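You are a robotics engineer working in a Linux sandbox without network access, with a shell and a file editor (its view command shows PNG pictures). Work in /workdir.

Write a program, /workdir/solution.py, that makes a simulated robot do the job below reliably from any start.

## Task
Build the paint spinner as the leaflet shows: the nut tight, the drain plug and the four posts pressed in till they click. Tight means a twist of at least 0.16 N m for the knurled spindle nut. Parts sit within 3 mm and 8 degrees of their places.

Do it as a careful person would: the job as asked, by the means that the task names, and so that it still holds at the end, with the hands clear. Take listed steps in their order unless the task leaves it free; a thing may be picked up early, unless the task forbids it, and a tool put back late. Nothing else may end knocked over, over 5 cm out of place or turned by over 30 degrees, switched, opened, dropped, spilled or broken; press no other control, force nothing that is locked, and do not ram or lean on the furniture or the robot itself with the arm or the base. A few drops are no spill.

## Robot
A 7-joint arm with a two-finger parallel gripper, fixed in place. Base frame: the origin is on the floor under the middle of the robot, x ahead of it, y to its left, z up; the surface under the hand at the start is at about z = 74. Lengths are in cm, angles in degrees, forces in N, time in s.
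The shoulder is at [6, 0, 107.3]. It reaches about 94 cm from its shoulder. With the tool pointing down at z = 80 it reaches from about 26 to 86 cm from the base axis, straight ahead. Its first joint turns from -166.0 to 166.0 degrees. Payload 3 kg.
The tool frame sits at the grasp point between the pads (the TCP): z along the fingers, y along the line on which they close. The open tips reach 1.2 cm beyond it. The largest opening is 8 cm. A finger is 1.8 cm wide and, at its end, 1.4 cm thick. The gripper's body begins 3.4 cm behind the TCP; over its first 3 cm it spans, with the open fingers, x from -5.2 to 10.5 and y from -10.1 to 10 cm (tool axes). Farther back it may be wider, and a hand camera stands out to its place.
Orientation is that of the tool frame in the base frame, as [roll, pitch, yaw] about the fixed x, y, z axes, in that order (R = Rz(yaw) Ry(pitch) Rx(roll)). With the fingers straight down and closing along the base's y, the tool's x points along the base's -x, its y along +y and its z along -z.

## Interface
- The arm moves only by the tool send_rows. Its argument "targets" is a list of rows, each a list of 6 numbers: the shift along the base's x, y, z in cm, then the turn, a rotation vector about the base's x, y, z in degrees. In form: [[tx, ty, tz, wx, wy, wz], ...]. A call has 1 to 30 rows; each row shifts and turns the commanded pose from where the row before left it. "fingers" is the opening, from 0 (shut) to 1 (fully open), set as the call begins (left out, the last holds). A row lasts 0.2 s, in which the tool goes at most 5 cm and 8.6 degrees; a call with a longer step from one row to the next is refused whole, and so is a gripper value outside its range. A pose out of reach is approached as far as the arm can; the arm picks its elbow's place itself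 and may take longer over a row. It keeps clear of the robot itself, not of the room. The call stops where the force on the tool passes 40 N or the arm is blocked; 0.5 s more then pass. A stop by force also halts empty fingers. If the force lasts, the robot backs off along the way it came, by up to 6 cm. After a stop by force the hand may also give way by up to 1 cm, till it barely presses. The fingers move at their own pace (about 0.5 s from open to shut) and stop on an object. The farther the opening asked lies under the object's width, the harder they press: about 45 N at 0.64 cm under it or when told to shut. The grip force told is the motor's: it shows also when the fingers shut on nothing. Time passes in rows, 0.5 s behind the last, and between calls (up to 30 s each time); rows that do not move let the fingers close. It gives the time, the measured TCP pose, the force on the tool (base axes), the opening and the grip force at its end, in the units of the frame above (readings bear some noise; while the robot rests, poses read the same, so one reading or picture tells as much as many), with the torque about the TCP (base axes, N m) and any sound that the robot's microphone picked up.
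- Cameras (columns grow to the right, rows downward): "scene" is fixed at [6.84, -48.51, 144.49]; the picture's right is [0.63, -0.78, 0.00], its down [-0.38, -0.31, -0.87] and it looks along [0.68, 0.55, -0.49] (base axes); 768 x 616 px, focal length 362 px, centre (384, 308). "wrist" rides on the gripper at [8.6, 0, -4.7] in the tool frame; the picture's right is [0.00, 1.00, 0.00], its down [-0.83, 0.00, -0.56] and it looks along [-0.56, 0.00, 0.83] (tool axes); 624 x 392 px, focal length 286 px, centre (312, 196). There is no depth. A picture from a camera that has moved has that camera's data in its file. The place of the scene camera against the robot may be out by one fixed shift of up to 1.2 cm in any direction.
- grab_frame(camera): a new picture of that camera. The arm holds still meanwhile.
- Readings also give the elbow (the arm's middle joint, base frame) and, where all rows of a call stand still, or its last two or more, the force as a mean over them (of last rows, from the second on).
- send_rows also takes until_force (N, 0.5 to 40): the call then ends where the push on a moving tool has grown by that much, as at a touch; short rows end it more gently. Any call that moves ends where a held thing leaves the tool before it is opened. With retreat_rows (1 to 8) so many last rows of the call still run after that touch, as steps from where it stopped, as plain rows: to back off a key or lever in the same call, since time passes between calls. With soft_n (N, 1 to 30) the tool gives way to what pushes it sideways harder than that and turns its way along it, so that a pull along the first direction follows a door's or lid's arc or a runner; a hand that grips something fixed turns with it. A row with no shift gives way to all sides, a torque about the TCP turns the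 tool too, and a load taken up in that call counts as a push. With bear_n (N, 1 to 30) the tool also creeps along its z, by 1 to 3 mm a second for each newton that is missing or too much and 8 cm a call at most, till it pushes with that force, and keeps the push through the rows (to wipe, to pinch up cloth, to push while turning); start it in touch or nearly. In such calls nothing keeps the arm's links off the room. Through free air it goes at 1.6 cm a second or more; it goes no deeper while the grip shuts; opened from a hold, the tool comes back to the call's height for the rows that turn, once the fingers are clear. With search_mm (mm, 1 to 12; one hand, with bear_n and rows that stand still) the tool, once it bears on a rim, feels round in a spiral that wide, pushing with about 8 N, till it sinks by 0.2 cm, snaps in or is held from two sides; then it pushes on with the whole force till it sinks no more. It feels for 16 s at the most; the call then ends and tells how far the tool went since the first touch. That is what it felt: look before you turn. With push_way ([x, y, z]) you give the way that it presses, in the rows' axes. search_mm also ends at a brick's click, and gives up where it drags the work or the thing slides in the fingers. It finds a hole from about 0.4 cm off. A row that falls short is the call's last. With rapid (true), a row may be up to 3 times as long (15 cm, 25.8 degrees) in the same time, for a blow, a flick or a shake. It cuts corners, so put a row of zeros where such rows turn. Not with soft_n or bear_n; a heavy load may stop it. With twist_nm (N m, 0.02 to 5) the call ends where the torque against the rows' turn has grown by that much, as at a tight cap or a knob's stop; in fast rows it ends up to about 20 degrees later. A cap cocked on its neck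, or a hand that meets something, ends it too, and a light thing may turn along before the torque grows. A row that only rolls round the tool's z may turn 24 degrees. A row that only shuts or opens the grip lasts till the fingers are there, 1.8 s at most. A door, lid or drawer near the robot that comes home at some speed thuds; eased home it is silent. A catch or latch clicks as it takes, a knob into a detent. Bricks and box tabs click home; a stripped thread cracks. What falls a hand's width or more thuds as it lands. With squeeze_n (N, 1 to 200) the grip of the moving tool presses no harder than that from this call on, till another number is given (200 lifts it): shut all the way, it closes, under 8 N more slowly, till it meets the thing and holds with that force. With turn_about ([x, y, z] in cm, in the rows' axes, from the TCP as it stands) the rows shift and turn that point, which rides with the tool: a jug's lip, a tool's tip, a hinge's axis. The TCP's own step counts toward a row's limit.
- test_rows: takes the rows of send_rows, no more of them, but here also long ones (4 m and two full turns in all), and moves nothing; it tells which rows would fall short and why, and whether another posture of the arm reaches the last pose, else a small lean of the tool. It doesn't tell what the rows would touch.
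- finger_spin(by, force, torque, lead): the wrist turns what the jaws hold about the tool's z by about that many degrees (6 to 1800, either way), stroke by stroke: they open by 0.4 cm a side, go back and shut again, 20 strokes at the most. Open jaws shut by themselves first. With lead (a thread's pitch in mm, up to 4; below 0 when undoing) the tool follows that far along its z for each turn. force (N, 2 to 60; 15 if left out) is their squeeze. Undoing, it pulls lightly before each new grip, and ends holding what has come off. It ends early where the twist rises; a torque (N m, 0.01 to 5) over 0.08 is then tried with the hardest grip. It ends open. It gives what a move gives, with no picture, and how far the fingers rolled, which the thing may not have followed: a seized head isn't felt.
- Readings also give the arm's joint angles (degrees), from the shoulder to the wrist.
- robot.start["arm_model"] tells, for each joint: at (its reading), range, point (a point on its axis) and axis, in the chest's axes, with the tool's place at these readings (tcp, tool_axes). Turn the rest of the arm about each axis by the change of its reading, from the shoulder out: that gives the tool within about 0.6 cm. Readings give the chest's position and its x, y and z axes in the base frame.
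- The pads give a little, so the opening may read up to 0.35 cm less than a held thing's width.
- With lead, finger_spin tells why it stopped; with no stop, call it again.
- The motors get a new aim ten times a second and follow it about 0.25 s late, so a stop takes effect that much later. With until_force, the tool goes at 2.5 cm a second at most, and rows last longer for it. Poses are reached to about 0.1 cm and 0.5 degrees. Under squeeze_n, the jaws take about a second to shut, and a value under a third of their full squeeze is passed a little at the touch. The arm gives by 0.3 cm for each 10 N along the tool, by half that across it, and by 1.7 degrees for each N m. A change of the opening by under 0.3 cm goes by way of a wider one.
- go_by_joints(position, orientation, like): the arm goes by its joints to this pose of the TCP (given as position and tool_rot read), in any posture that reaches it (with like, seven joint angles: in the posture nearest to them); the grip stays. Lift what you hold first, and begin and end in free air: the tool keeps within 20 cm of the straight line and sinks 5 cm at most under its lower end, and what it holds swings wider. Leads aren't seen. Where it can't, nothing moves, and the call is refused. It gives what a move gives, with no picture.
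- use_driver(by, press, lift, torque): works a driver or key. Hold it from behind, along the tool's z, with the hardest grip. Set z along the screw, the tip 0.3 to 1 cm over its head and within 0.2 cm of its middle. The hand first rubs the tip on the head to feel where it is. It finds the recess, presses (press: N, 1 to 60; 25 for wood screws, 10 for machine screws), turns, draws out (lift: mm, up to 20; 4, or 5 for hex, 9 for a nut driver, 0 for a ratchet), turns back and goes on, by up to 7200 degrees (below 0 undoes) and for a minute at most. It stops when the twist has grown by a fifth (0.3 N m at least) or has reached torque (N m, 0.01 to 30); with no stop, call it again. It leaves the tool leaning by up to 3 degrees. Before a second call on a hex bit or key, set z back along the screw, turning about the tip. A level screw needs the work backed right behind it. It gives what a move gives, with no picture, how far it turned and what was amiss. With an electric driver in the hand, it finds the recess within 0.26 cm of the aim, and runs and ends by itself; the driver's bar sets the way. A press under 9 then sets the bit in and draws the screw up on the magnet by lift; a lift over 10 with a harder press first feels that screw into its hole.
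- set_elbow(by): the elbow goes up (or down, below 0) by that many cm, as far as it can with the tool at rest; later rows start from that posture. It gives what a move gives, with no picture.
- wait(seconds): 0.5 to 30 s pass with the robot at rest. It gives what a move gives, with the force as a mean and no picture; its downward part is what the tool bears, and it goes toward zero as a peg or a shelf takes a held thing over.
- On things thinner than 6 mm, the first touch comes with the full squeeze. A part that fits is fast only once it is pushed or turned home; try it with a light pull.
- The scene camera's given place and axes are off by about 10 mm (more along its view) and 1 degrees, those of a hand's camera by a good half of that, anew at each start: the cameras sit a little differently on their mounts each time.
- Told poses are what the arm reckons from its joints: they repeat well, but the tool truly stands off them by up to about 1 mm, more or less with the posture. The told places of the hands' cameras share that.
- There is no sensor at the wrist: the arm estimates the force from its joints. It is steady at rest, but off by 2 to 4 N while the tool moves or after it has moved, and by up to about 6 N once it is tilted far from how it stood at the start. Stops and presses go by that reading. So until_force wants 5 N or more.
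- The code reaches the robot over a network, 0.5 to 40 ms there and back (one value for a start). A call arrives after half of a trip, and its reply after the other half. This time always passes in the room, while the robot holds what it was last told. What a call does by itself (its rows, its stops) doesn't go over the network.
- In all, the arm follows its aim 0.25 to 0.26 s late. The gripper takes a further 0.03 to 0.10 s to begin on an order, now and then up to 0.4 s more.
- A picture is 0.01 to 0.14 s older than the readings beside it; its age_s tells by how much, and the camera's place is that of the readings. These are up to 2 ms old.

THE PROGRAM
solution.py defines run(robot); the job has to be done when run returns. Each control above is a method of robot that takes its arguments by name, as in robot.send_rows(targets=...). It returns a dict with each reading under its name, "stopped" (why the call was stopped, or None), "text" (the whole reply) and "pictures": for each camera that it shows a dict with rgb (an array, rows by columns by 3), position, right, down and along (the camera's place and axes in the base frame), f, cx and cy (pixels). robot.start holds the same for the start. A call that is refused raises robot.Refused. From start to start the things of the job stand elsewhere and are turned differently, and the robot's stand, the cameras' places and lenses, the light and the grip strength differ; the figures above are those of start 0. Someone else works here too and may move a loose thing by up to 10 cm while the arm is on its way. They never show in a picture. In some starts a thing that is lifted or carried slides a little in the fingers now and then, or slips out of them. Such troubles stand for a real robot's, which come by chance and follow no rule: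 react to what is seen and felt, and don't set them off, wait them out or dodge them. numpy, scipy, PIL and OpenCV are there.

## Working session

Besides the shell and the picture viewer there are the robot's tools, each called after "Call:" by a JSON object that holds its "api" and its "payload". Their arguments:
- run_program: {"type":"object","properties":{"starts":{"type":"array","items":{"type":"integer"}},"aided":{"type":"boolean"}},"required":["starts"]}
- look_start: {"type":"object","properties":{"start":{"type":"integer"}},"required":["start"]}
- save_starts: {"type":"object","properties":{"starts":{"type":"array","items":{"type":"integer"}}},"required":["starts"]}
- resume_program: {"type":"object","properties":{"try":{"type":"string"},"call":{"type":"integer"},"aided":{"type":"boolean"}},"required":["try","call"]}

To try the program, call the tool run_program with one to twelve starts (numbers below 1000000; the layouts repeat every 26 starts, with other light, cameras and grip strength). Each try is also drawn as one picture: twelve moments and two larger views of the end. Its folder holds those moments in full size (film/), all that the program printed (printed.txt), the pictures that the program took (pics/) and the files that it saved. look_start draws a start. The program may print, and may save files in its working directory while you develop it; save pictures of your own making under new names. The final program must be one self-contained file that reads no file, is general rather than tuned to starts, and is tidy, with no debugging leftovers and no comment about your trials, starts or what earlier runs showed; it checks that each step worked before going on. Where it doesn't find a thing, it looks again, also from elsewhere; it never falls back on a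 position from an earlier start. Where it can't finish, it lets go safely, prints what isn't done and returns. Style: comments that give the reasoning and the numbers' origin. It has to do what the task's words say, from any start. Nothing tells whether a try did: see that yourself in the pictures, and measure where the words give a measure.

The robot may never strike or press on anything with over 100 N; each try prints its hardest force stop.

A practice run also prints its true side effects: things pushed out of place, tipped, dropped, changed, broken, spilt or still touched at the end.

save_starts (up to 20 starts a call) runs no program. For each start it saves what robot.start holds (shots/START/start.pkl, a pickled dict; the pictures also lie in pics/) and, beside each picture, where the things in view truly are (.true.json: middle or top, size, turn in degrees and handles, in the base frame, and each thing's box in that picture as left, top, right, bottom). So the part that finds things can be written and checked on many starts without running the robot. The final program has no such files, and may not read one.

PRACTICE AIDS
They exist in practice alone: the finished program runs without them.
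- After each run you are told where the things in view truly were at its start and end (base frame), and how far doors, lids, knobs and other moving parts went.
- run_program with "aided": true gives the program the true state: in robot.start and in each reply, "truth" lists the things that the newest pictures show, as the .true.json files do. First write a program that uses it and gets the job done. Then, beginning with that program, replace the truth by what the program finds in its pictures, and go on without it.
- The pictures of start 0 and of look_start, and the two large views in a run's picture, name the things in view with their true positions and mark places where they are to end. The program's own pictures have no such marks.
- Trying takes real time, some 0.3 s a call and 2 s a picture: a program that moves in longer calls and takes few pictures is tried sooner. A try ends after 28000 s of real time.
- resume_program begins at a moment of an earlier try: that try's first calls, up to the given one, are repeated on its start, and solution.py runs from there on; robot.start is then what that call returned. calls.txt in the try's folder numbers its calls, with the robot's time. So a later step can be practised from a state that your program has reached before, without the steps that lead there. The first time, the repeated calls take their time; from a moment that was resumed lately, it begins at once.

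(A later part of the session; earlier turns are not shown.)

```bash
cd /workdir && cat src/f_motion.py src/g_plan.py
```

```text
# ---------------------------------------------------------------- the arm

# From the arm model: the shoulder, the two links, and the wrist's place behind and beside the TCP.
SHOULDER = np.array([6.0, 0.0, 107.3])
UPPER_ARM, UPPER_ARM_BEND, FOREARM, FOREARM_BEND = 32.66, 14.6, 39.28, 12.1
WRIST_BACK, WRIST_SIDE = 20.7, 8.8
# Its joints' ranges, less a margin, and less the stretched elbow and twisted wrist where rows go astray.
JOINT_RANGES = np.array([(-160, -97, -160, 33, -110, -24, -198), (160, 97, 160, 168, 110, 170, 108)])
WRIST_GIVE = 1.7  # degrees for each N m
FINGERS_DOWN = np.diag([-1.0, 1.0, -1.0])
FULL_OPENING = 8.0
STILL = [0.0] * 6
SQUEEZE = 27  # ample for the heaviest part, and within any gripper's strength
TIP = 1.17  # how far the fingertips reach beyond the TCP, as felt on the table


def hand_turn(yaw, lean=0.0):
    """Fingers down, the camera looking toward yaw, the tips then swung that way by lean."""
    return turn(Z * yaw) @ turn(-Y * lean) @ FINGERS_DOWN


def bearing_of(point):
    return heading(np.asarray(point)[:2] - SHOULDER[:2])


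def range_of(point):
    return length(np.asarray(point)[..., :2] - SHOULDER[:2])


def around(bearing, distance, z):
    return np.r_[SHOULDER[:2], z] + toward(bearing) * distance


Posture = collections.namedtuple("Posture", "joints wrist forearm")


@functools.lru_cache(maxsize=4)
def posture(tool):
    """The arm with its elbow up: its joint angles (the fourth 0 beyond reach) and two links' frames."""
    knuckle = tool.p - WRIST_BACK * tool.axis - SHOULDER
    outward = swing(-Z, tool.axis) @ toward(heading(knuckle))
    angles = np.radians(np.arange(-100, 101, 2))
    side = np.outer(np.cos(angles), outward) + np.outer(np.sin(angles), np.cross(tool.axis, outward))
    wrist = knuckle - WRIST_SIDE * side
    span = length(wrist)
    rise = np.arcsin(wrist[:, 2] / span)
    corner = [np.arccos(np.clip((a * a + span ** 2 - b * b) / (2 * a * span), -1, 1))
              for a, b in ((UPPER_ARM, FOREARM), (FOREARM, UPPER_ARM))]
    upper = rise + corner[0] + np.radians(UPPER_ARM_BEND)
    lower = rise - corner[1] - np.radians(FOREARM_BEND)
    level = unit(wrist * LEVEL)
    forearm = level * np.cos(lower)[:, None] + np.outer(np.sin(lower), Z)
    # The sixth joint's axis has to be square to the forearm.
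    hinge = np.cross(tool.axis, side)
    k = np.argmin(abs(np.sum(hinge * forearm, 1)) + 0.03 * abs(angles))
    across = np.cross(level[k], Z)
    joints = np.degrees([
        np.arctan2(level[k, 1], level[k, 0]), np.pi / 2 - upper[k], 0,
        (upper[k] - lower[k]) * (span[k] < UPPER_ARM + FOREARM - 0.25),
        np.arctan2(np.cross(across, hinge[k]) @ forearm[k], across @ hinge[k]),
        np.arctan2(forearm[k] @ side[k], forearm[k] @ tool.axis),
        np.arctan2(side[k] @ tool.R[:, 1], -side[k] @ tool.R[:, 0])])
    joints[6] = wrap(joints[6] + 45) - 45
    frames = [np.c_[np.cross(hinge[k], z), hinge[k], z] for z in (tool.axis, forearm[k])]
    return Posture(joints, *(Pose(SHOULDER + wrist[k], R) for R in frames))


def strain(tool):
    """0 for a pose in easy reach, growing toward the joints' ends, and endless beyond them."""
    j = posture(tool).joints
    spare = np.r_[j - JOINT_RANGES[0], JOINT_RANGES[1] - j]
    return np.inf if spare.min() < 0 else np.sum(np.maximum(1 - spare / 20, 0))


def to_polar(tool):
    """Bearing, range, height, lean (2) and roll: the values in which ways are drawn straight.

    That keeps a way within reach, and the roll on the side that the last joint allows.
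    """
    bearing = bearing_of(tool.p)
    local = turn(-Z * bearing) @ tool.R
    lean = swing(-Z, local[:, 2])
    roll = heading(-(lean.T @ local)[:, 0])
    seventh = posture(tool).joints[6]
    return np.r_[bearing, range_of(tool.p), tool.p[2], turn_of(lean)[:2], wrap(roll + seventh) - seventh]


def from_polar(v):
    return Pose(around(*v[:3]), turn(Z * v[0]) @ turn([v[3], v[4], 0]) @ hand_turn(v[5]))


def sweep(start, goal, step):
    """The poses of a way round the robot, no more than a row apart."""
    a, b = to_polar(start), to_polar(goal)
    d = b - a
    distance = length(np.array([np.radians(d[0]) * max(a[1], b[1]), d[1], d[2]]))
    n = int(max(distance / step, (abs(d[0] + d[5]) + length(d[3:5])) / 7.5)) + 1
    return [from_polar(a + d * (k + 1) / n) for k in range(n)]


def rows_between(a, b, step=4.9):
    change = np.r_[b.p - a.p, turn_of(b.R @ a.R.T)]
    n = int(max(length(change[:3]) / step, length(change[3:]) / 8.5)) + 1
    return [(change / n).tolist()] * n


def viewpoint(point, yaw, lean, distance):
    """The tool pose that has the point in the middle of the picture, at that distance."""
    R = hand_turn(yaw, lean)
    return Pose(point - R @ MOUNT.out(Z * distance), R)


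class Setback(Exception):
    """A step has not worked, and may be tried again."""


class Arm:
    """The robot's controls, with the latest readings and the pose that was last commanded."""

    def __init__(self, robot):
        self.robot, self.lens, self.clicked = robot, Lens(), False
        self.note(robot.start)
        self.aim = self.pose

    def note(self, reply):
        self.reply = reply
        self.pose = Pose(reply["position"],
                         Rotation.from_euler("xyz", reply["tool_rot"], degrees=True).as_matrix())
        self.opening = reply["grip_width"]
        self.stopped = reply["stopped"] or ""
        self.clicked |= "snap" in str(reply.get("heard", ""))

    def send(self, rows, goal, **options):
        """Runs the rows that lead to the goal; tells whether the tool got there."""
        for k in range(0, len(rows), 30):
            self.note(self.robot.send_rows(targets=rows[k:k + 30], **options))
            if self.stopped:
                break
        arrived = not self.stopped and self.near(goal, 0.8, 2.5)
        self.aim = goal if arrived else self.pose
        return arrived

    def near(self, goal, distance, angle):
        return length(goal.p - self.pose.p) < distance and length(turn_of(goal.R @ self.pose.R.T)) < angle

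    def follow(self, poses, step=4.9, **options):
        rows = [row for a, b in zip([self.aim] + poses, poses) for row in rows_between(a, b, step)]
        return self.send(rows, poses[-1], **options)

    def settle(self, goal, within=(0.06, 0.06, 0.12)):
        """Makes up for what the joints' friction leaves short of a nearby goal.

        Each move scatters by about 0.035 cm of itself, so only a part of the error is taken off.
        """
        for _ in range(5):
            if np.any(abs(goal.p - self.pose.p) > within):
                self.send([[*map(float, 0.6 * (goal.p - self.pose.p)), 0.0, 0.0, 0.0]], goal)
        self.aim = goal

    def feel(self, goal, step, force=6):
        """Goes to the goal unless it meets something; 6 N is just over the force's error."""
        return self.follow([goal], step, until_force=force)

    def approach(self, goal, step):
        """Feels along a way that ought to be free. The force's error can feign a touch, so it tries twice."""
        return self.feel(goal, step) or self.feel(goal, step, 9)

    def press(self, force, search):
        """Bears down, and feels round for a way in if the part sits on a rim."""
        self.send([STILL] * 3, self.aim, bear_n=force, search_mm=search, push_way=[0, 0, -1])
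        self.aim = self.pose

    def square_up(self, limit):
        """Rows let the elbow drift sideways, which would end at a joint's limit: bring it back up."""
        if abs(self.reply["joint angles"][2]) > limit:
            angles = Rotation.from_matrix(self.aim.R).as_euler("xyz", degrees=True)
            with contextlib.suppress(self.robot.Refused):
                self.note(self.robot.go_by_joints(position=self.aim.p.tolist(), orientation=angles.tolist(),
                                                  like=posture(self.aim).joints.tolist()))

    def spin(self, angle, torque, lead):
        self.note(self.robot.finger_spin(by=angle, force=SQUEEZE, torque=torque, lead=lead))
        self.aim = self.pose

    def open(self, width):
        self.send([STILL] * 2, self.aim, fingers=float(min(width / FULL_OPENING, 1)))

    def shut(self):
        """Softly at first, so that a part lines itself up with the pads."""
        for squeeze in (6, SQUEEZE):
            self.send([STILL] * 6, self.aim, fingers=0.0, squeeze_n=squeeze)

    def look(self):
        return View(self.robot.grab_frame(camera="wrist")["pictures"]["wrist"], self.lens, self.opening)


# ---------------------------------------------------------------- room for the hand

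# Boxes as (low corner, high corner), measured in pictures of the robot. Those of the hand are in
# the tool's frame and mirrored in y; a finger's y counts from its pad.
FINGER = np.array([[(-0.9, 0, -1), (0.9, 1.45, TIP)], [(-1.05, 0.3, -2), (1.05, 2.1, -0.8)],
                   [(-1.15, 0.9, -3.5), (1.15, 2.7, -1.8)]])
HAND = np.array([[(-2, -10.2, -6), (2, 10.2, -3.45)], [(-2.8, -10.3, -12), (2.8, 10.3, -6)],
                 [(-5.3, -1.8, -9), (0, 1.8, -4.9)], [(0, -0.7, -11), (9, 0.7, -6.5)],
                 [(-4, -9.6, -16.5), (4, 9.6, -11.8)], [(-4.5, -4.5, -21), (4.5, 4.5, -11.5)]])
CAMERA = np.array([[(-1.5, -1.5, -3.5), (1.5, 1.5, 0)]])
WRIST = np.array([[(-5, -5.7, -8), (9, 5.7, 5.2)]])
FOREARM_BOXES = np.array([[(-5.5, -13, -24), (5.5, -4, 5.5)], [(-6, -6, -40), (6, 6, -12)]])
TIGHTEST, AMPLE = 0.1, 0.7  # room that will just do, and room that leaves no doubt


def box_gap(boxes, points, rounding=0.0):
    """The least distance of the points from the boxes, whose edges are rounded with that radius."""
    points = np.ascontiguousarray(points.T)
    beyond = np.maximum(boxes[:, 0, :, None] - points, points - boxes[:, 1, :, None]) + rounding
    return np.sqrt(np.sum(np.maximum(beyond, 0) ** 2, 1).min(initial=np.inf)) - rounding


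def box_bottom(boxes, frame):
    return frame.p[2] + (boxes * frame.R[2]).min(1).sum(-1).min()


class Obstacles:
    """Things as points. Each counts as solid down to the table, so a free pose is free above too."""

    def __init__(self, things, lens):
        self.lens, layers = lens, [np.zeros((0, 3))]
        for thing in things:
            skin = thing.pose.out(thing.shape.skin)
            layers += [skin - Z * drop for drop in np.arange(0, 1 if thing.kind == "leaflet" else 15, 2)]
        points = np.vstack(layers)
        points = points[points[:, 2] > TABLE + 0.1]
        # One point in each small cell will do; the highest, since the hand comes from above.
        points = points[np.argsort(-points[:, 2])]
        self.points = points[np.unique(np.round(points / [0.15, 0.15, 1.5]), axis=0, return_index=True)[1]]
        self.tree = cKDTree(self.points)

    @functools.lru_cache(maxsize=1)
    def beside(self, tool):
        """The least gap round all but the fingers, and the points near those, in the tool's frame.

        Gaps count for less the less exactly that part of the robot is known.
        """
        near = self.points[self.tree.query_ball_point(tool.out(-Z * 8), 17)]
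        camera, arm, gaps = tool @ MOUNT @ self.lens.offset, posture(tool), []
        for boxes, rounding, frame, points, doubt in (
                (HAND, 0.5, tool, near, 1.5), (CAMERA, 0, camera, near, 1.5),
                (WRIST, 3, arm.wrist, self.points, 3), (FOREARM_BOXES, 3, arm.forearm, self.points, 3)):
            bottom = box_bottom(boxes, frame)
            gap = box_gap(boxes, frame.into(points[points[:, 2] > bottom - 1.5 * doubt]), rounding)
            gaps.append(min(bottom - TABLE, gap) / doubt)
        local = tool.into(near[length(near - tool.p) < 9])
        return min(gaps), np.where(Y > 0, abs(local), local)

    def room(self, tool, opening, closed):
        """The least gap round the robot while the fingers go between the two openings."""
        gap, points = self.beside(tool)
        return min(gap, box_gap(FINGER + np.outer([closed, opening], Y) / 2, points))

    def gap(self, shape, pose):
        return shape.gap(pose.into(self.points)).min(initial=np.inf)

    def covers(self, part):
        """Whether something lies on the part or hangs over it."""
        return any(self.gap(part.shape, part.pose.shifted(Z * lift)) < -0.05 for lift in np.arange(0.6, 5, 0.1))

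    def cost(self, tool, opening, closed):
        """How awkward the pose is: 0 if easy, endless if it can't be taken."""
        effort = strain(tool)
        room = self.room(tool, opening, closed) if effort < np.inf else 0
        return effort + 5 * max(AMPLE - room, 0) ** 2 if room >= TIGHTEST else np.inf


# ---------------------------------------------------------------- choosing grips

# Where a part is held: its wall's stretch along its axis, a point in that stretch, and how far
# beyond the TCP that point lies. The fingertips have to stay above what the part is set on.
Hold = collections.namedtuple("Hold", "low high point depth")
HOLDS = {
    "bowl": Hold(2, 5, 3.6, 0),
    "plug": Hold(0.5, 2.7, 2.5, 0.35),
    "sleeve": Hold(0, 1.5, 0.75, 0.45),
    "bearing": Hold(0, 1, 0.5, 0.45),
    "shield": Hold(0, 0.8, 0.4, 0.45),
    "hub": Hold(0, 1.6, 1.2, 0.3),
    "red arm": Hold(0, 0.8, 0.4, 0.85),
    "yellow arm": Hold(0, 0.8, 0.4, 0.85),
    "washer": Hold(0, 0.2, 0.1, 0.75),
    "nut": Hold(0, 1.4, 0.9, 0.45),
    "red post": Hold(0.7, 4.1, 3.3, 0),
    "yellow post": Hold(0.7, 3.3, 2.6, 0),
}
LEANS = (-2.5, 2.5, *range(-60, 61, 5))
PLAY = 0.9  # how much wider than a part the fingers open
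ON_END = 3  # no part's middle is that high unless it stands on end

# tool is the hand's pose as it takes the part, and grip is that pose in the part's frame.
Plan = collections.namedtuple("Plan", "cost tool grip width opening")
NO_PLAN = Plan(np.inf, None, None, 0, 0)


def alike(kind, pose):
    """The poses in which the part would be just as it is in this one."""
    step = 180 if "arm" in kind else 90 if kind == "hub" else 10
    if step == 10:
        pose = Pose(pose.p, turn(Z * heading(pose.axis)) @ turn(Y * pose.tilt))
    flips = [Pose()] + [SHAPES[kind].flip] * (kind in REVERSIBLE)
    return [pose @ flip @ upright(0 * Z, spin) for flip in flips for spin in range(0, 360, step)]


def pinches(kind, pose):
    """Where and along what the fingers may close on a part in this pose, with a cost for each."""
    middle, (along, across, axis) = pose.out(Z * HOLDS[kind].point), pose.R.T
    if kind == "bowl":
        return [(middle + BOWL_WALL * across, side * across, 0) for side in (1, -1)]
    ways = [(middle, turn(axis * spin) @ across, 0) for spin in range(0, 90 if kind == "hub" else 1, 10)]
    if abs(across[2]) > 0.15:
        # What lies aslant can also be held by its edges: good enough to lay it down elsewhere.
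        lower_edge = middle - Z * min(abs(across[2]), 0.5) * SHAPES[kind].corners[0][:, 1].max()
        ways.append((lower_edge, unit(np.cross(Z, along)), 0.5 + 2 * abs(across[2])))
    # An arm that lies face down is best taken at one end, and turned over on the other.
    ends = (ARM_HOLE, -ARM_HOLE) if pose.tilt > 160 else ()
    return [(point + off * along, way, cost + 0.3 * abs(off) + 4 * abs(way[2]))
            for off in ((0, 1, -1, 2, -2, 3.5, -3.5, *ends) if "arm" in kind else (0,))
            for point, way, cost in ways if abs(way[2]) < 0.25]


def grips(part):
    """Yields a plan, its surroundings not yet weighed, for each way in which the part can be held."""
    hold, thin, floor = HOLDS[part.kind], is_flat_washer(part), max(part.lowest, TABLE)
    for pose in alike(part.kind, part.pose):
        if part.kind in REVERSIBLE and pose.tilt > 100:
            continue
        wall = np.outer(np.linspace(hold.low, hold.high, 12) - hold.point, pose.axis)
        for point, across, cost in pinches(part.kind, pose):
            down = unit(across * across[2] - Z)
            plumb = np.c_[np.cross(across, down), across, down]
            width = 0.35 if part.kind == "bowl" else np.ptp(pose.out(part.shape.corners[0]) @ across)
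            # The pads have to cover the part's wall, and by more where its weight has leverage.
            margin = 0.1 if thin else 0.25 + 0.016 * length((point - part.centre) * LEVEL)
            for lean, aside in itertools.product(LEANS, (0,) if part.shape.ball > 4 else (0, 0.5, -0.5)):
                R = plumb @ turn(Y * lean)
                tool = Pose(point - R @ [aside, 0, hold.depth], R)
                tips = TIP * -R[2, 2] + 0.9 * abs(R[2, 0]) + (width / 2 + 2) * abs(R[2, 1])
                tool.p[2] = max(tool.p[2], floor + tips + (0.02 if thin else 0.18))
                x, _, z = tool.into(point + wall).T
                if np.min([0.9 - abs(x), TIP - z, z + 1], 0).max() > margin:
                    # Two middling leans, where it is taken and where it is set upright, beat one large one.
                    leans = np.array([abs(lean), np.degrees(np.arccos(np.clip(-tool.axis @ pose.axis, -1, 1)))]) / 80
                    yield Plan(cost + leans.sum() + 2 * leans @ leans + 2 * abs(aside),
                               tool, pose.inverse() @ tool, width, width)


def best_target(grip, width, targets, obstacles, limit=np.inf):
    """Of the targets, each a cost and a pose of the part, the cheapest for this grip under the limit."""
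    options = []
    for cost, pose in targets:
        tool = pose @ grip
        if tool.axis[2] < 0.1:
            # The wrist's roll costs a little, which keeps the camera on the robot's side.
            options.append((cost + abs(wrap(heading(tool.R[:, 1]) - 90 - bearing_of(tool.p))) / 600, tool, pose))
    best = np.inf, None
    for cost, tool, pose in sorted(options, key=first):
        if cost >= min(limit, best[0]):
            break
        best = min(best, (cost + obstacles.cost(tool, width + PLAY, width), pose), key=first)
    return best


def plan(part, targets_for, obstacles):
    """The best grip in which the part can be both taken and brought to one of that grip's targets."""
    best, endings = NO_PLAN, {}
    if obstacles.covers(part):
        return best
    for cost, tool, grip, width, _ in sorted(grips(part), key=first):
        if cost >= best.cost:
            break
        key = tuple(np.round(np.r_[grip.p, grip.R.ravel()], 2))
        if cost + endings.get(key, 0) >= best.cost:
            continue
        taking, opening = min((extra + obstacles.cost(tool, width + play, width), width + play)
                              for play, extra in ((2 * PLAY, 0), (PLAY, 0.2), (PLAY / 2, 1)))
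        if key not in endings and cost + taking < best.cost:
            endings[key] = best_target(grip, width, targets_for(grip), obstacles, best.cost - cost)[0]
        best = min(best, Plan(cost + taking + endings.get(key, np.inf), tool, grip, width, opening), key=first)
    return best


def resting(kind, spot, grip):
    """Targets on the table: upright, or as nearly so as the hand can come in this grip.

    A pin let go aslant would topple and roll, so it is either stood up or laid flat. An arm is
    stood on end only by a hand beyond its other end, which can then lower it face up.
    """
    targets, hinge = [], unit(np.cross(grip.axis, -Z) + 1e-6 * Y)
    at_end = abs(grip.p[0]) > ARM_HOLE
    pivot = -X * ARM_END * np.sign(grip.p[0]) * at_end
    for tilt in (0, 90) if kind in PEGS else range(0, 90 if at_end else 190, 10):
        R = turn(hinge * tilt)
        part = Thing(kind).put((pivot - R @ pivot) * LEVEL, R)
        if at_end or -part.lowest < ON_END:
            cost = (tilt > 0) + (0 if kind in PEGS else tilt / 15)
            targets += [(cost, upright(spot - Z * part.lowest, yaw) @ part.pose) for yaw in range(0, 360, 20)]
    return targets
```

```bash
cd /workdir && cat src/h_bench.py
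```

```text
# ---------------------------------------------------------------- the table and what is on it

# Large and bright things are looked for first, since each one found explains pixels away.
PARTS = ("bowl", "red arm", "yellow arm", "shield", "hub", "plug", "sleeve", "nut",
         "red post", "red post", "yellow post", "yellow post", "bearing", "washer")
AREA = lattice(np.arange(-15, 115, 0.4), np.arange(-105, 105, 0.4), [TABLE])[:, :, 0]
# The sides from which a thing is looked at, as (yaw from its bearing, lean).
TWO_SIDES = ((-45, -10), (45, -10))
THREE_SIDES = ((-60, -10), (0, -10), (60, -10))
ALL_SIDES = ((-90, 10), (-45, -20), (0, 0), (45, 15), (90, -20), (140, -20))
LENS_SPREAD = 0.8  # about how far the camera may be off on its mount, in cm and in degrees
LEDGES = {"rack": SHAPES["rack"].height, "foot": 1.88, "bowl": BOWL_FLOOR}
HEADROOM = 5.5  # over the table, on every way: no loose part is as tall, wherever it has been put


class Bench:
    """What is known to be on the table, and the hand's ways above it."""

    def __init__(self, robot):
        self.arm = Arm(robot)
        self.fixtures, self.built, self.loose = [], [], []
        self.shunned = []  # spots that look free, but have proved awkward
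        self.missing = [Thing(kind) for kind in PARTS]
        self.foot = self.table = self.back = self.held = self.grip = self.held_width = None

    def others(self, *things):
        return without(self.fixtures + self.built + self.loose, self.held, *things)

    def obstacles(self, *left_out):
        return Obstacles(self.others(*left_out), self.arm.lens)

    def lose(self, part):
        if part in self.loose:
            self.loose.remove(part)
            self.missing.append(part)

    def ground(self, points):
        """The points, set down on what a fallen part would lie on there: table, rack, foot or bowl."""
        points = np.array(points, float)
        points[..., 2] = TABLE
        for thing in self.others():
            if thing.kind in LEDGES:
                level = np.where(Z > 0, thing.pose.p[2] + LEDGES[thing.kind], points)
                over = thing.shape.gap(thing.pose.into(level - Z * 0.1)) < 0
                points = np.where(over[..., None], np.maximum(level, points), points)
        return points

    def place(self, part, pose):
        part.pose = pose
        if part in self.missing:
            self.missing.remove(part)
            self.loose.append(part)

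    # ------------------------------------------------------------ moving

    def check_hold(self):
        """Keeps track of the held part, and notices if it has slipped out."""
        if self.held:
            part = self.held
            part.pose = self.arm.pose @ self.grip.inverse()
            if self.arm.opening < self.held_width / 4:
                self.held = None
                self.lose(part)
                raise Setback(f"the {part.kind} slipped out of the fingers")

    def check_move(self, arrived):
        self.check_hold()
        if not arrived:
            raise Setback(f"the hand did not get through ({self.arm.stopped or 'it fell short'})")

    def is_free(self, tool, obstacles):
        if self.held:
            load = Thing(self.held.kind, tool @ self.grip.inverse())
            if load.lowest < TABLE + HEADROOM or obstacles.gap(load.shape, load.pose) < 1.4:
                return False
        return tool.p[2] - TIP > TABLE + HEADROOM and obstacles.room(tool, FULL_OPENING, 0) > 1

    def free_way(self, goal, step):
        """The poses from above the hand to above the goal, each raised till it is free.

        A load is kept as low as that allows, so that it wouldn't fall far.
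        """
        obstacles, way, heights = self.obstacles(), [self.arm.aim, *sweep(self.arm.aim, goal, step)], []
        for pose in way:
            levels = np.arange(max(TABLE + HEADROOM, 0 if self.held else pose.p[2]), TABLE + 60)
            heights.append(next((z for z in levels if self.is_free(pose.at_height(z), obstacles)), None))
        if None in heights:
            raise Setback("there is no free way for the hand")
        return [pose.at_height(z) for pose, z in zip(way, ndimage.maximum_filter1d(heights, 3))]

    def travel(self, goal):
        """Goes to a pose in free air. Empty fingers open on the way, out of the camera's sight."""
        arm, step = self.arm, 1.8 if self.held else 3.5
        start, *way = self.free_way(goal, step)
        if start.p[2] > arm.aim.p[2]:
            self.check_move(arm.follow([start], step / 1.5))
        for k in range(0, len(way), 10):
            self.check_move(arm.follow(way[k:k + 10], 1.3 * step, **({} if self.held else {"fingers": 1.0})))
            arm.square_up(12)
        if length(goal.p - arm.aim.p) > 0.01:
            self.check_move(arm.follow([goal], step / 1.5))
        arm.settle(goal, 0.17)

    # ------------------------------------------------------------ looking

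    def look(self):
        """Takes a picture, and notices any loose part that ought to show in it but doesn't."""
        view = self.arm.look()
        for part in without(self.loose, self.held):
            share, visible = colour_support(part, [view], self.fixtures + self.built + self.loose)
            if visible > 0.7 and share < 0.2 and length(part.centre - view.camera.p) < 40:
                self.lose(part)
        return view

    def views_of(self, point, distance, sides):
        """Pictures of the point from the given sides, or from as near to each as the hand can go."""
        obstacles, views = self.obstacles(), []
        for yaw, lean in sides if to_polar(self.arm.aim)[5] < 0 else sides[::-1]:
            options = (viewpoint(point, bearing_of(point) + yaw * share, lean + extra, distance + farther)
                       for share in (1, 0.6, 0.3) for farther in (0, 4, 8) for extra in (0, 10, -10, 20, 30))
            pose = next((pose for pose in options if strain(pose) < 1.5 and self.is_free(pose, obstacles)), None)
            if pose:
                self.travel(pose)
                views.append(self.look())
        if not views:
            raise Setback("the camera can't be brought to the place")
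        return views

    def views_along(self, bearings, distance, height, lean):
        """Pictures with the camera on an arc round the robot, taken from the nearer end on."""
        views = []
        for bearing in sorted(bearings, reverse=bool(bearing_of(self.arm.aim.p) > np.mean(bearings))):
            R = hand_turn(bearing, lean)
            self.travel(Pose(around(bearing, distance, TABLE + height) - R @ MOUNT.p, R))
            views.append(self.look())
        return views

    def views_of_table(self, again):
        """Two arcs of overlapping pictures over the table; a little elsewhere each time again."""
        bearings = heading((AREA[self.table & (abs(range_of(AREA) - 75) < 1)] - SHOULDER).T)
        low, high = np.percentile(bearings, (5, 95))
        stops = np.linspace(low, high, int((high - low) / 20) + 2 + again)
        return (self.views_along(stops, 64 - 3 * again, 26, -12)
                + self.views_along((stops[1:] + stops[:-1]) / 2, 45 - 3 * again, 26, -12))

    def measure_foot(self, foot, lens_spread=0):
        """Looks at the foot from all sides, and fits it first by its colour, then by its edges."""
        views, level = self.views_of(foot.pose.p + Z * 9, 22, ALL_SIDES), (3, 3, 0, 0, 0, 0)
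        fit([foot], views, level, (100, 30, 10), lens_spread=lens_spread, pair=View.match_patch)
        fit([foot], views, level, (6, 4, 2, 2), self.others(), lens_spread)
        return views

    def find_foot(self, again):
        """Finds the foot from afar. Measuring it tells how the camera sits on its mount, too."""
        lens = self.arm.lens
        lens.set(np.zeros(6))
        wide = self.views_along(np.linspace(-60, 90, 6 + again), 27 + 3 * again, 33, 0)
        lens.balance(wide)
        coarse = AREA[::3, ::3]
        for spot in Scan(wide, []).spots("foot", coarse, range_of(coarse) < 95)[:1 + again]:
            foot = Thing("foot", Pose(spot))
            close = self.measure_foot(foot, LENS_SPREAD)
            for view in wide + close:
                view.mask_fingers()
            if support(foot, close, []) > FOUND:
                return foot, wide + close
            lens.set(np.zeros(6))
        raise Setback("the foot is not to be seen")

    def survey(self, again):
        """Maps the table: the foot, the leaflet, the wooden stand and the parts."""
        self.built = []
        self.foot, views = self.find_foot(again)
        self.built, self.table = [self.foot], Scan(views, []).table(AREA)
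        views += self.views_of_table(again)
        fit([self.foot], views, STANDING, (5, 3, 2), lens_spread=LENS_SPREAD)
        scan = Scan(views, [self.foot])
        self.table = scan.table(AREA)
        leaflet = scan.leaflet(AREA, self.table)
        _, along, before = np.moveaxis(leaflet.pose.into(AREA), -1, 0)
        self.table &= ((before > 0.5) | (abs(along) > 22)) & (range_of(AREA) < 105)
        rack = Scan(views, [self.foot, leaflet]).find("rack", AREA, self.table)[1]
        if not rack:
            raise Setback("the wooden stand is not to be seen")
        self.back = leaflet.pose.yaw + wrap(rack.pose.yaw - leaflet.pose.yaw, 180)
        self.fixtures = [leaflet, rack] + [Thing(kind, upright(rack.pose.p, self.back) @ at) for kind, at in STAND]
        self.search(views, self.table)
        # Many things at many depths tell the lens's place better than the foot alone.
        standing = [self.foot, rack] + [part for part in self.loose if part.pose.tilt < 0.01]
        fit(standing, views, STANDING, (3, 2), self.others(), lens_spread=LENS_SPREAD)
        for part in without(self.loose, *standing):
            fit([part], views, ANYHOW, (3, 2), self.others())

    def search(self, views, allowed):
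        for part in list(self.missing):
            found = Scan(views, self.others()).find(part.kind, self.ground(AREA), allowed)[1]
            if found:
                self.place(part, found.pose)

    def seek(self, part):
        """Looks for a missing part: round where it last was, then over the whole table, twice."""
        if part.pose.p.any():
            last = np.r_[part.centre[:2], TABLE]
            self.search(self.views_of(last, 30, THREE_SIDES), self.table & (length(AREA - last) < 22))
        for again in (1, 2):
            if part in self.missing:
                self.search(self.views_of_table(again), self.table)
        if part in self.missing:
            raise Setback(f"the {part.kind} is not to be seen")

    def inspect(self, part):
        """Measures a loose part from close by."""
        views = self.views_of(part.centre, 16 + part.shape.ball, THREE_SIDES)
        scan = Scan(views, self.others(part))
        self.lose(part)
        score, seen = max(scan.judge(copy.copy(part), part.pose.tilt > 0.01),
                          scan.identify(part.kind, self.ground(part.centre)), key=first)
        if score < FOUND:
            raise Setback(f"the {part.kind} is no longer where it was")
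        self.place(part, seen.pose)

    def clearance(self, part, points):
        """How far the points are from all else but the part, seen from above."""
        taken = np.vstack([self.obstacles(part).points, *self.shunned])
        return cKDTree(taken[:, :2]).query(points[..., :2])[0]

    def free_spot(self, part):
        """A place on the table, in easy reach and near the part, with room for it and the fingers."""
        inland = ndimage.distance_transform_edt(self.table)[::3, ::3] * length(AREA[1, 0] - AREA[0, 0])
        spots, inland = AREA[::3, ::3][inland > 0], inland[inland > 0]
        room = np.min([self.clearance(part, spots), inland - 5, length(spots - self.foot.pose.p) - 18], 0) - part.shape.ball
        remote = np.maximum(abs(range_of(spots) - 60) - 8, 0)
        return spots[np.argmax(np.minimum(room, 6) - 0.2 * remote - 0.02 * length(spots - part.centre))]
```

```bash
cd /workdir && sed -n 1,270p src/i_job.py
```

```text
# ---------------------------------------------------------------- handling parts

class Hands(Bench):
    """Picks parts up and puts them down."""

    def confirm(self, part):
        """A last look from just above the part: someone may have moved it or its neighbours."""
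        known, view, seen, screens = len(self.loose), self.look(), copy.copy(part), self.others(part)
        if colour_support(part, [view], screens)[1] > 0.6:
            fit([seen], [view], STANDING, (5, 3, 2), screens)
            if length(seen.centre - part.centre) > 0.3 or support(seen, [view], screens) < GLIMPSED:
                self.lose(part)
        if len(self.loose) < known:
            raise Setback(f"the {self.missing[-1].kind} has moved")

    def come_down(self, tool, opening):
        """Lowers the open fingers to the pose; the last stretch slowly, as the table may be near."""
        arm = self.arm
        arm.open(opening)
        self.check_move(arm.approach(tool.shifted(Z * 0.6), 0.5))
        arm.feel(tool, 0.12)
        self.check_move(arm.near(tool, 0.4, 2.5))

    def pick(self, part, how):
        arm = self.arm
        self.travel(how.tool.shifted(Z * 7))
        self.confirm(part)
        if is_flat_washer(part):
            # It is thinner than the arm is exact: feel for the table, and stay just off it.
            self.come_down(how.tool.shifted(Z * 0.2), how.opening)
            arm.feel(how.tool.shifted(-Z * 0.5), 0.04, 5)
            arm.settle(how.tool.at_height(arm.pose.p[2] + 0.05), (0.1, 0.1, 0.035))
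        else:
            self.come_down(how.tool, how.opening)
            arm.settle(how.tool)
        arm.shut()
        grip, across = how.grip, how.tool.R[:, 1]
        if abs(across @ part.pose.axis) > 0.25 and abs(arm.opening / part.shape.height - 1) < 0.25:
            # A leaning plate has reared up between the pads, which now hold it by its faces.
            reared = swing(part.pose.axis, across * (across @ part.pose.axis)) @ part.pose.R
            part.put(part.centre + across * (across @ (how.tool.p - part.centre)), reared)
            grip = part.pose.inverse() @ how.tool
        elif not max(how.width - 0.5, 0.1) < arm.opening < how.width + 0.4:
            arm.open(how.opening)
            self.lose(part)
            raise Setback(f"the fingers missed the {part.kind}")
        self.held, self.grip, self.held_width = part, grip, arm.opening
        self.check_move(arm.feel(arm.aim.shifted(Z * 2), 0.3, 15))

    def release(self):
        self.arm.open(self.held_width + PLAY)
        self.held = None

    def set_down(self):
        """Puts the held part on a free spot of the table."""
        arm, part, spot = self.arm, self.held, self.free_spot(self.held)
        target = best_target(self.grip, self.held_width, resting(part.kind, spot, self.grip), self.obstacles())[1]
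        if target:
            tool = target @ self.grip
            self.travel(tool.shifted(Z * 6))
        if not target or not arm.approach(tool.shifted(Z), 0.4) and not arm.near(tool, 1.5, 2.5):
            self.shunned.append(spot)
            self.check_hold()
            raise Setback(f"the {part.kind} can't be set down there")
        if not arm.feel(tool.shifted(-Z * 0.05), 0.08):
            arm.follow([arm.aim.shifted(Z * 0.12)])  # or the fingertips might scrape as they open
        self.check_hold()
        if part.centre[2] - part.lowest > ON_END:
            self.lay_flat()
        self.release()
        arm.follow([arm.aim.shifted(-3 * arm.aim.axis)], 1)  # out from under whatever leans on a finger
        self.inspect(part)

    def lay_flat(self):
        """Lowers an arm that stands on its far end, and lets it swivel between the pads meanwhile."""
        arm, part = self.arm, self.held
        side = X * np.sign(self.grip.p[0])
        pads, end = self.grip.into(side * ARM_HOLE + Z * HOLDS[part.kind].point), part.pose.out(-side * ARM_END)
        fall, rise = turn_of(swing(part.pose.axis, Z)), turn_of(swing(arm.aim.axis, -Z))
        way = [Pose(end + turn(fall * share) @ (arm.aim.out(pads) - end) + Z * 0.5 * share,
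                    turn(rise * share) @ arm.aim.R) @ Pose(-pads) for share in np.linspace(0, 1, 28)]
        arm.follow(way, fingers=0.0, squeeze_n=5)
        part.put(end + turn(fall) @ (part.centre - end), turn(fall) @ part.pose.R)

    def put_aside(self, part):
        """Gives, for a grip, the targets on a free spot of the table."""
        return functools.partial(resting, part.kind, self.free_spot(part))

    def strokes(self, part):
        """Yields a cost, a tool pose and a way for each stroke that would slide the part somewhere.

        The shut fingers push it from behind, or draw it along under their tips, pressed 0.25 cm (8 N).
        """
        skin, ways = part.pose.out(part.shape.skin), np.vstack([ring(6, 36), ring(13, 36)])
        low, top = np.percentile(skin[:, 2], (0, 100))
        clearances = np.minimum(self.clearance(part, skin + 0.8 * ways[:, None]), 2.5).mean(1)
        for way, clearance in zip(ways, clearances):
            swept, frame = skin + np.linspace(0, way, 14)[:, None], upright(part.centre * LEVEL, heading(way))
            if any(other.shape.gap(other.pose.into(swept)).min() < -0.3 for other in self.others(part)):
                continue
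            back, front = np.percentile(frame.into(skin)[:, 0], (0, 100))
            touches = [(0.4 * abs(y), (back - 2.2, y, low + 0.3)) for y in (0, 0.9, -0.9) if top - low > 0.6]
            touches += [(0.5, (x, 0, top - 0.25)) for x in (0, 0.6 * front) if part.is_level]
            for (cost, tip), yaw, lean in itertools.product(touches, range(0, 360, 90), range(-45, 16, 15)):
                tool = frame @ Pose(tip, hand_turn(yaw, lean)) @ Pose([-0.9 * np.sign(lean), 0, -TIP])
                yield cost + abs(lean) / 60 + length(way) / 10 - 3 * clearance, tool, way

    def nudge(self, part):
        """Slides the part off what it leans on, or out of a corner. Tells whether there was room to."""
        obstacles, best = self.obstacles(part), (np.inf, None, None)
        for cost, tool, way in sorted(self.strokes(part), key=first):
            effort = 0
            for shift in np.linspace(0, way, 9):
                if cost + effort < best[0]:
                    effort = max(effort, obstacles.cost(tool.shifted(shift), 0, 0))
            best = min(best, (cost + effort, tool, way), key=first)
        _, tool, way = best
        if tool:
            self.shunned.append(part.centre + way)  # so that a second stroke would take another way
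            self.travel(tool.shifted(Z * 6))
            self.come_down(tool, 0)
            self.arm.follow([tool, tool.shifted(way)], 0.3, until_force=20)
            self.lose(part)
            self.seek(part)
            self.inspect(part)
        return bool(tool)

    def shift(self, part, waiting=()):
        """Moves a part to where it is easy to take, or else whatever loose part is in its way."""
        # A leaning washer is apt to twist out of the fingers.
        if part.kind == "washer" and not part.is_level and self.nudge(part):
            return
        how = plan(part, self.put_aside(part), self.obstacles(part))
        gaps = [(Obstacles([other], self.arm.lens).gap(part.shape, part.pose), other)
                for other in without(self.loose, part, *waiting)]
        gap, neighbour = min(gaps, key=first, default=(np.inf, None))
        if how.tool:
            self.pick(part, how)
            self.set_down()
        elif gap < 6 and len(waiting) < 2:
            self.shift(neighbour, (*waiting, part))
        elif not self.nudge(part):
            raise Setback(f"the fingers can't get at the {part.kind}")

    def fetch(self, part, targets):
        """Takes the part in a grip that will bring it to one of the targets, and returns that one."""
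        def targets_for(grip):
            # Only a part held squarely, by a hand that leans under 70 degrees, is placed exactly enough.
            return [(0, pose) for pose in targets if abs(grip.R[2, 1]) < 0.05 and pose.R[2] @ grip.axis < -0.35]

        for _ in range(4):
            how = plan(part, targets_for, self.obstacles(part))
            if how.tool:
                target = best_target(how.grip, how.width, targets_for(how.grip), self.obstacles(part))[1]
                self.pick(part, how)
                return target
            self.shunned.append(part.centre)
            self.shift(part)
        raise Setback(f"no grip brings the {part.kind} to its place")

    def see_bowl_in_hand(self):
        """Held by its rim, the bowl swings by a few degrees, which moves its middle by half a cm."""
        view, bowl, tool = self.look(), self.held, self.arm.pose
        self.check_hold()
        seen = copy.copy(bowl)
        fit([seen], [view], (0.3, 0.05, 0.3, 2, 5, 4), (20, 12, 8, 5, 3, 2), pivot=tool)
        if edge_support(seen, [view], []) > FOUND:
            self.grip = bowl.pose.shifted((seen.pose.p - bowl.pose.p) * LEVEL).inverse() @ tool

    def move_foot(self, spot):
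        """Lifts the bare foot by its spindle, just clear of the table, and sets it down at the spot."""
        arm, foot = self.arm, self.foot
        way = spot - foot.pose.p
        if length(way) > 1:
            tool = Pose(foot.pose.p + Z * (SPINDLE_TOP - 2.5), hand_turn(bearing_of(spot)))
            self.travel(tool.shifted(Z * 6))
            self.come_down(tool, 3)
            arm.shut()
            for stage in (Z * 2, Z * 2 + way, way):  # the arm gives by nearly half of that lift
                arm.feel(tool.shifted(stage), 0.25, 35)
            arm.open(3)
            foot.pose = foot.pose.shifted((arm.pose.p - tool.p) * LEVEL)
            self.measure_foot(foot)
            if length(spot - foot.pose.p) > 1:
                raise Setback("the foot has not come along")

    def bring_out(self, part):
        """Shifts a part. If the spindle keeps the hand from it, the foot has to step aside first."""
        targets_for, surroundings = self.put_aside(part), self.obstacles(self.foot)

        def cost(way):
            foot = Thing("foot", self.foot.pose.shifted(way))
            return length(way) / 10 + plan(part, targets_for, Obstacles(self.fixtures + [foot], self.arm.lens)).cost

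        def is_open(way):
            poses = [self.foot.pose.shifted(way * share) for share in (0.5, 1)]
            return range_of(poses[1].p) < 76 and all(surroundings.gap(self.foot.shape, pose) > 1 for pose in poses)

        if cost(0 * Z) == np.inf:
            ways = [0 * Z, *filter(is_open, [*ring(4, 6), *ring(8, 10)])]
            self.move_foot(self.foot.pose.p + min(ways, key=cost))
        self.shift(part)


# ---------------------------------------------------------------- building

class Seat(collections.namedtuple("Seat", "height ledge")):
    """A part's underside over the table: at its place, and on the last ledge that it can catch on."""

    @property
    def leeway(self):
        """How high a seated part may look: halfway to the ledge, as pictures tell heights to 0.35 cm."""
        return np.clip((self.ledge - self.height) / 2, 0.45, 1)


SPINDLE_TOP, SHOULDER_TOP, HUB_TOP, COLLAR_TOP = SHAPES["foot"].height, 13.4, 13.13, 6.0
SEATS = {
    "bowl": Seat(2.0, COLLAR_TOP),
    "sleeve": Seat(6.2, SHOULDER_TOP),
    "bearing": Seat(7.7, SHOULDER_TOP),
    "shield": Seat(8.7, SHOULDER_TOP),
    "hub": Seat(10.0, SHOULDER_TOP),
    "red arm": Seat(11.6, HUB_TOP),
    "yellow arm": Seat(12.4, HUB_TOP),
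    "washer": Seat(13.2, SPINDLE_TOP - 0.6),  # held so lightly that it tips that far on the top
    "nut": Seat(14.3, SPINDLE_TOP),  # where the thread begins
}
NUT_HOME = 13.5   # the tight nut's underside, on the washer
PITCH = 1.25      # mm, an M8 thread's
TIGHT = 0.16      # N m, as the task says
ORDER = ("bowl", "plug", "sleeve", "bearing", "shield", "hub", "red arm", "yellow arm", "washer", "nut",
         "red post", "red post", "yellow post", "yellow post")
# Where to try when a part catches: a sunflower's spiral, as dense as the nut's play of 0.1 cm needs.
ASIDES = [toward(137.5 * k) * 0.09 * np.sqrt(k + 1) for k in range(1, 28)]
ATTEMPTS = 8


class Builder(Hands):
    """Takes the leaflet's steps, and sees that each has worked."""

    def __init__(self, robot):
        super().__init__(robot)
        self.drain, self.nut_is_tight = None, False

    def fitted(self, kind):
        return [thing for thing in self.built if thing.kind == kind]

    def seat(self, kind):
        """Where the next part of this kind belongs. As in the leaflet, the yellow arm points back."""
        if kind == "plug":
            return Pose(self.drain.pose.p + Z * (BOWL_FLOOR - PEGS[kind]))
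        if kind in PEGS:
            arm = self.fitted(kind.replace("post", "arm"))[0]
            holes = [arm.pose.out([x, 0, arm.shape.height - PEGS[kind]]) for x in (-ARM_HOLE, ARM_HOLE)]
            # The hole that is farther back comes first, so that the hand needn't reach over a post.
            holes.sort(key=lambda hole: -hole @ toward(self.back + 45))
            return Pose(holes[len(self.fitted(kind))])
        yaw = self.back
        if kind == "red arm":
            yaw += 90 + wrap(self.fitted("hub")[0].pose.yaw - self.back, 90)
        elif kind == "yellow arm":
            yaw = self.fitted("red arm")[0].pose.yaw + 90
        return upright(self.foot.pose.p + Z * SEATS[kind].height, yaw)

    def lower(self, tool, slack):
        """Lowers the held part to the tool pose, or to within the slack of it, feeling for the way on."""
        arm, goal = self.arm, tool
        for aside in ASIDES:
            arrived = arm.feel(goal, 0.2)
            self.check_hold()
```

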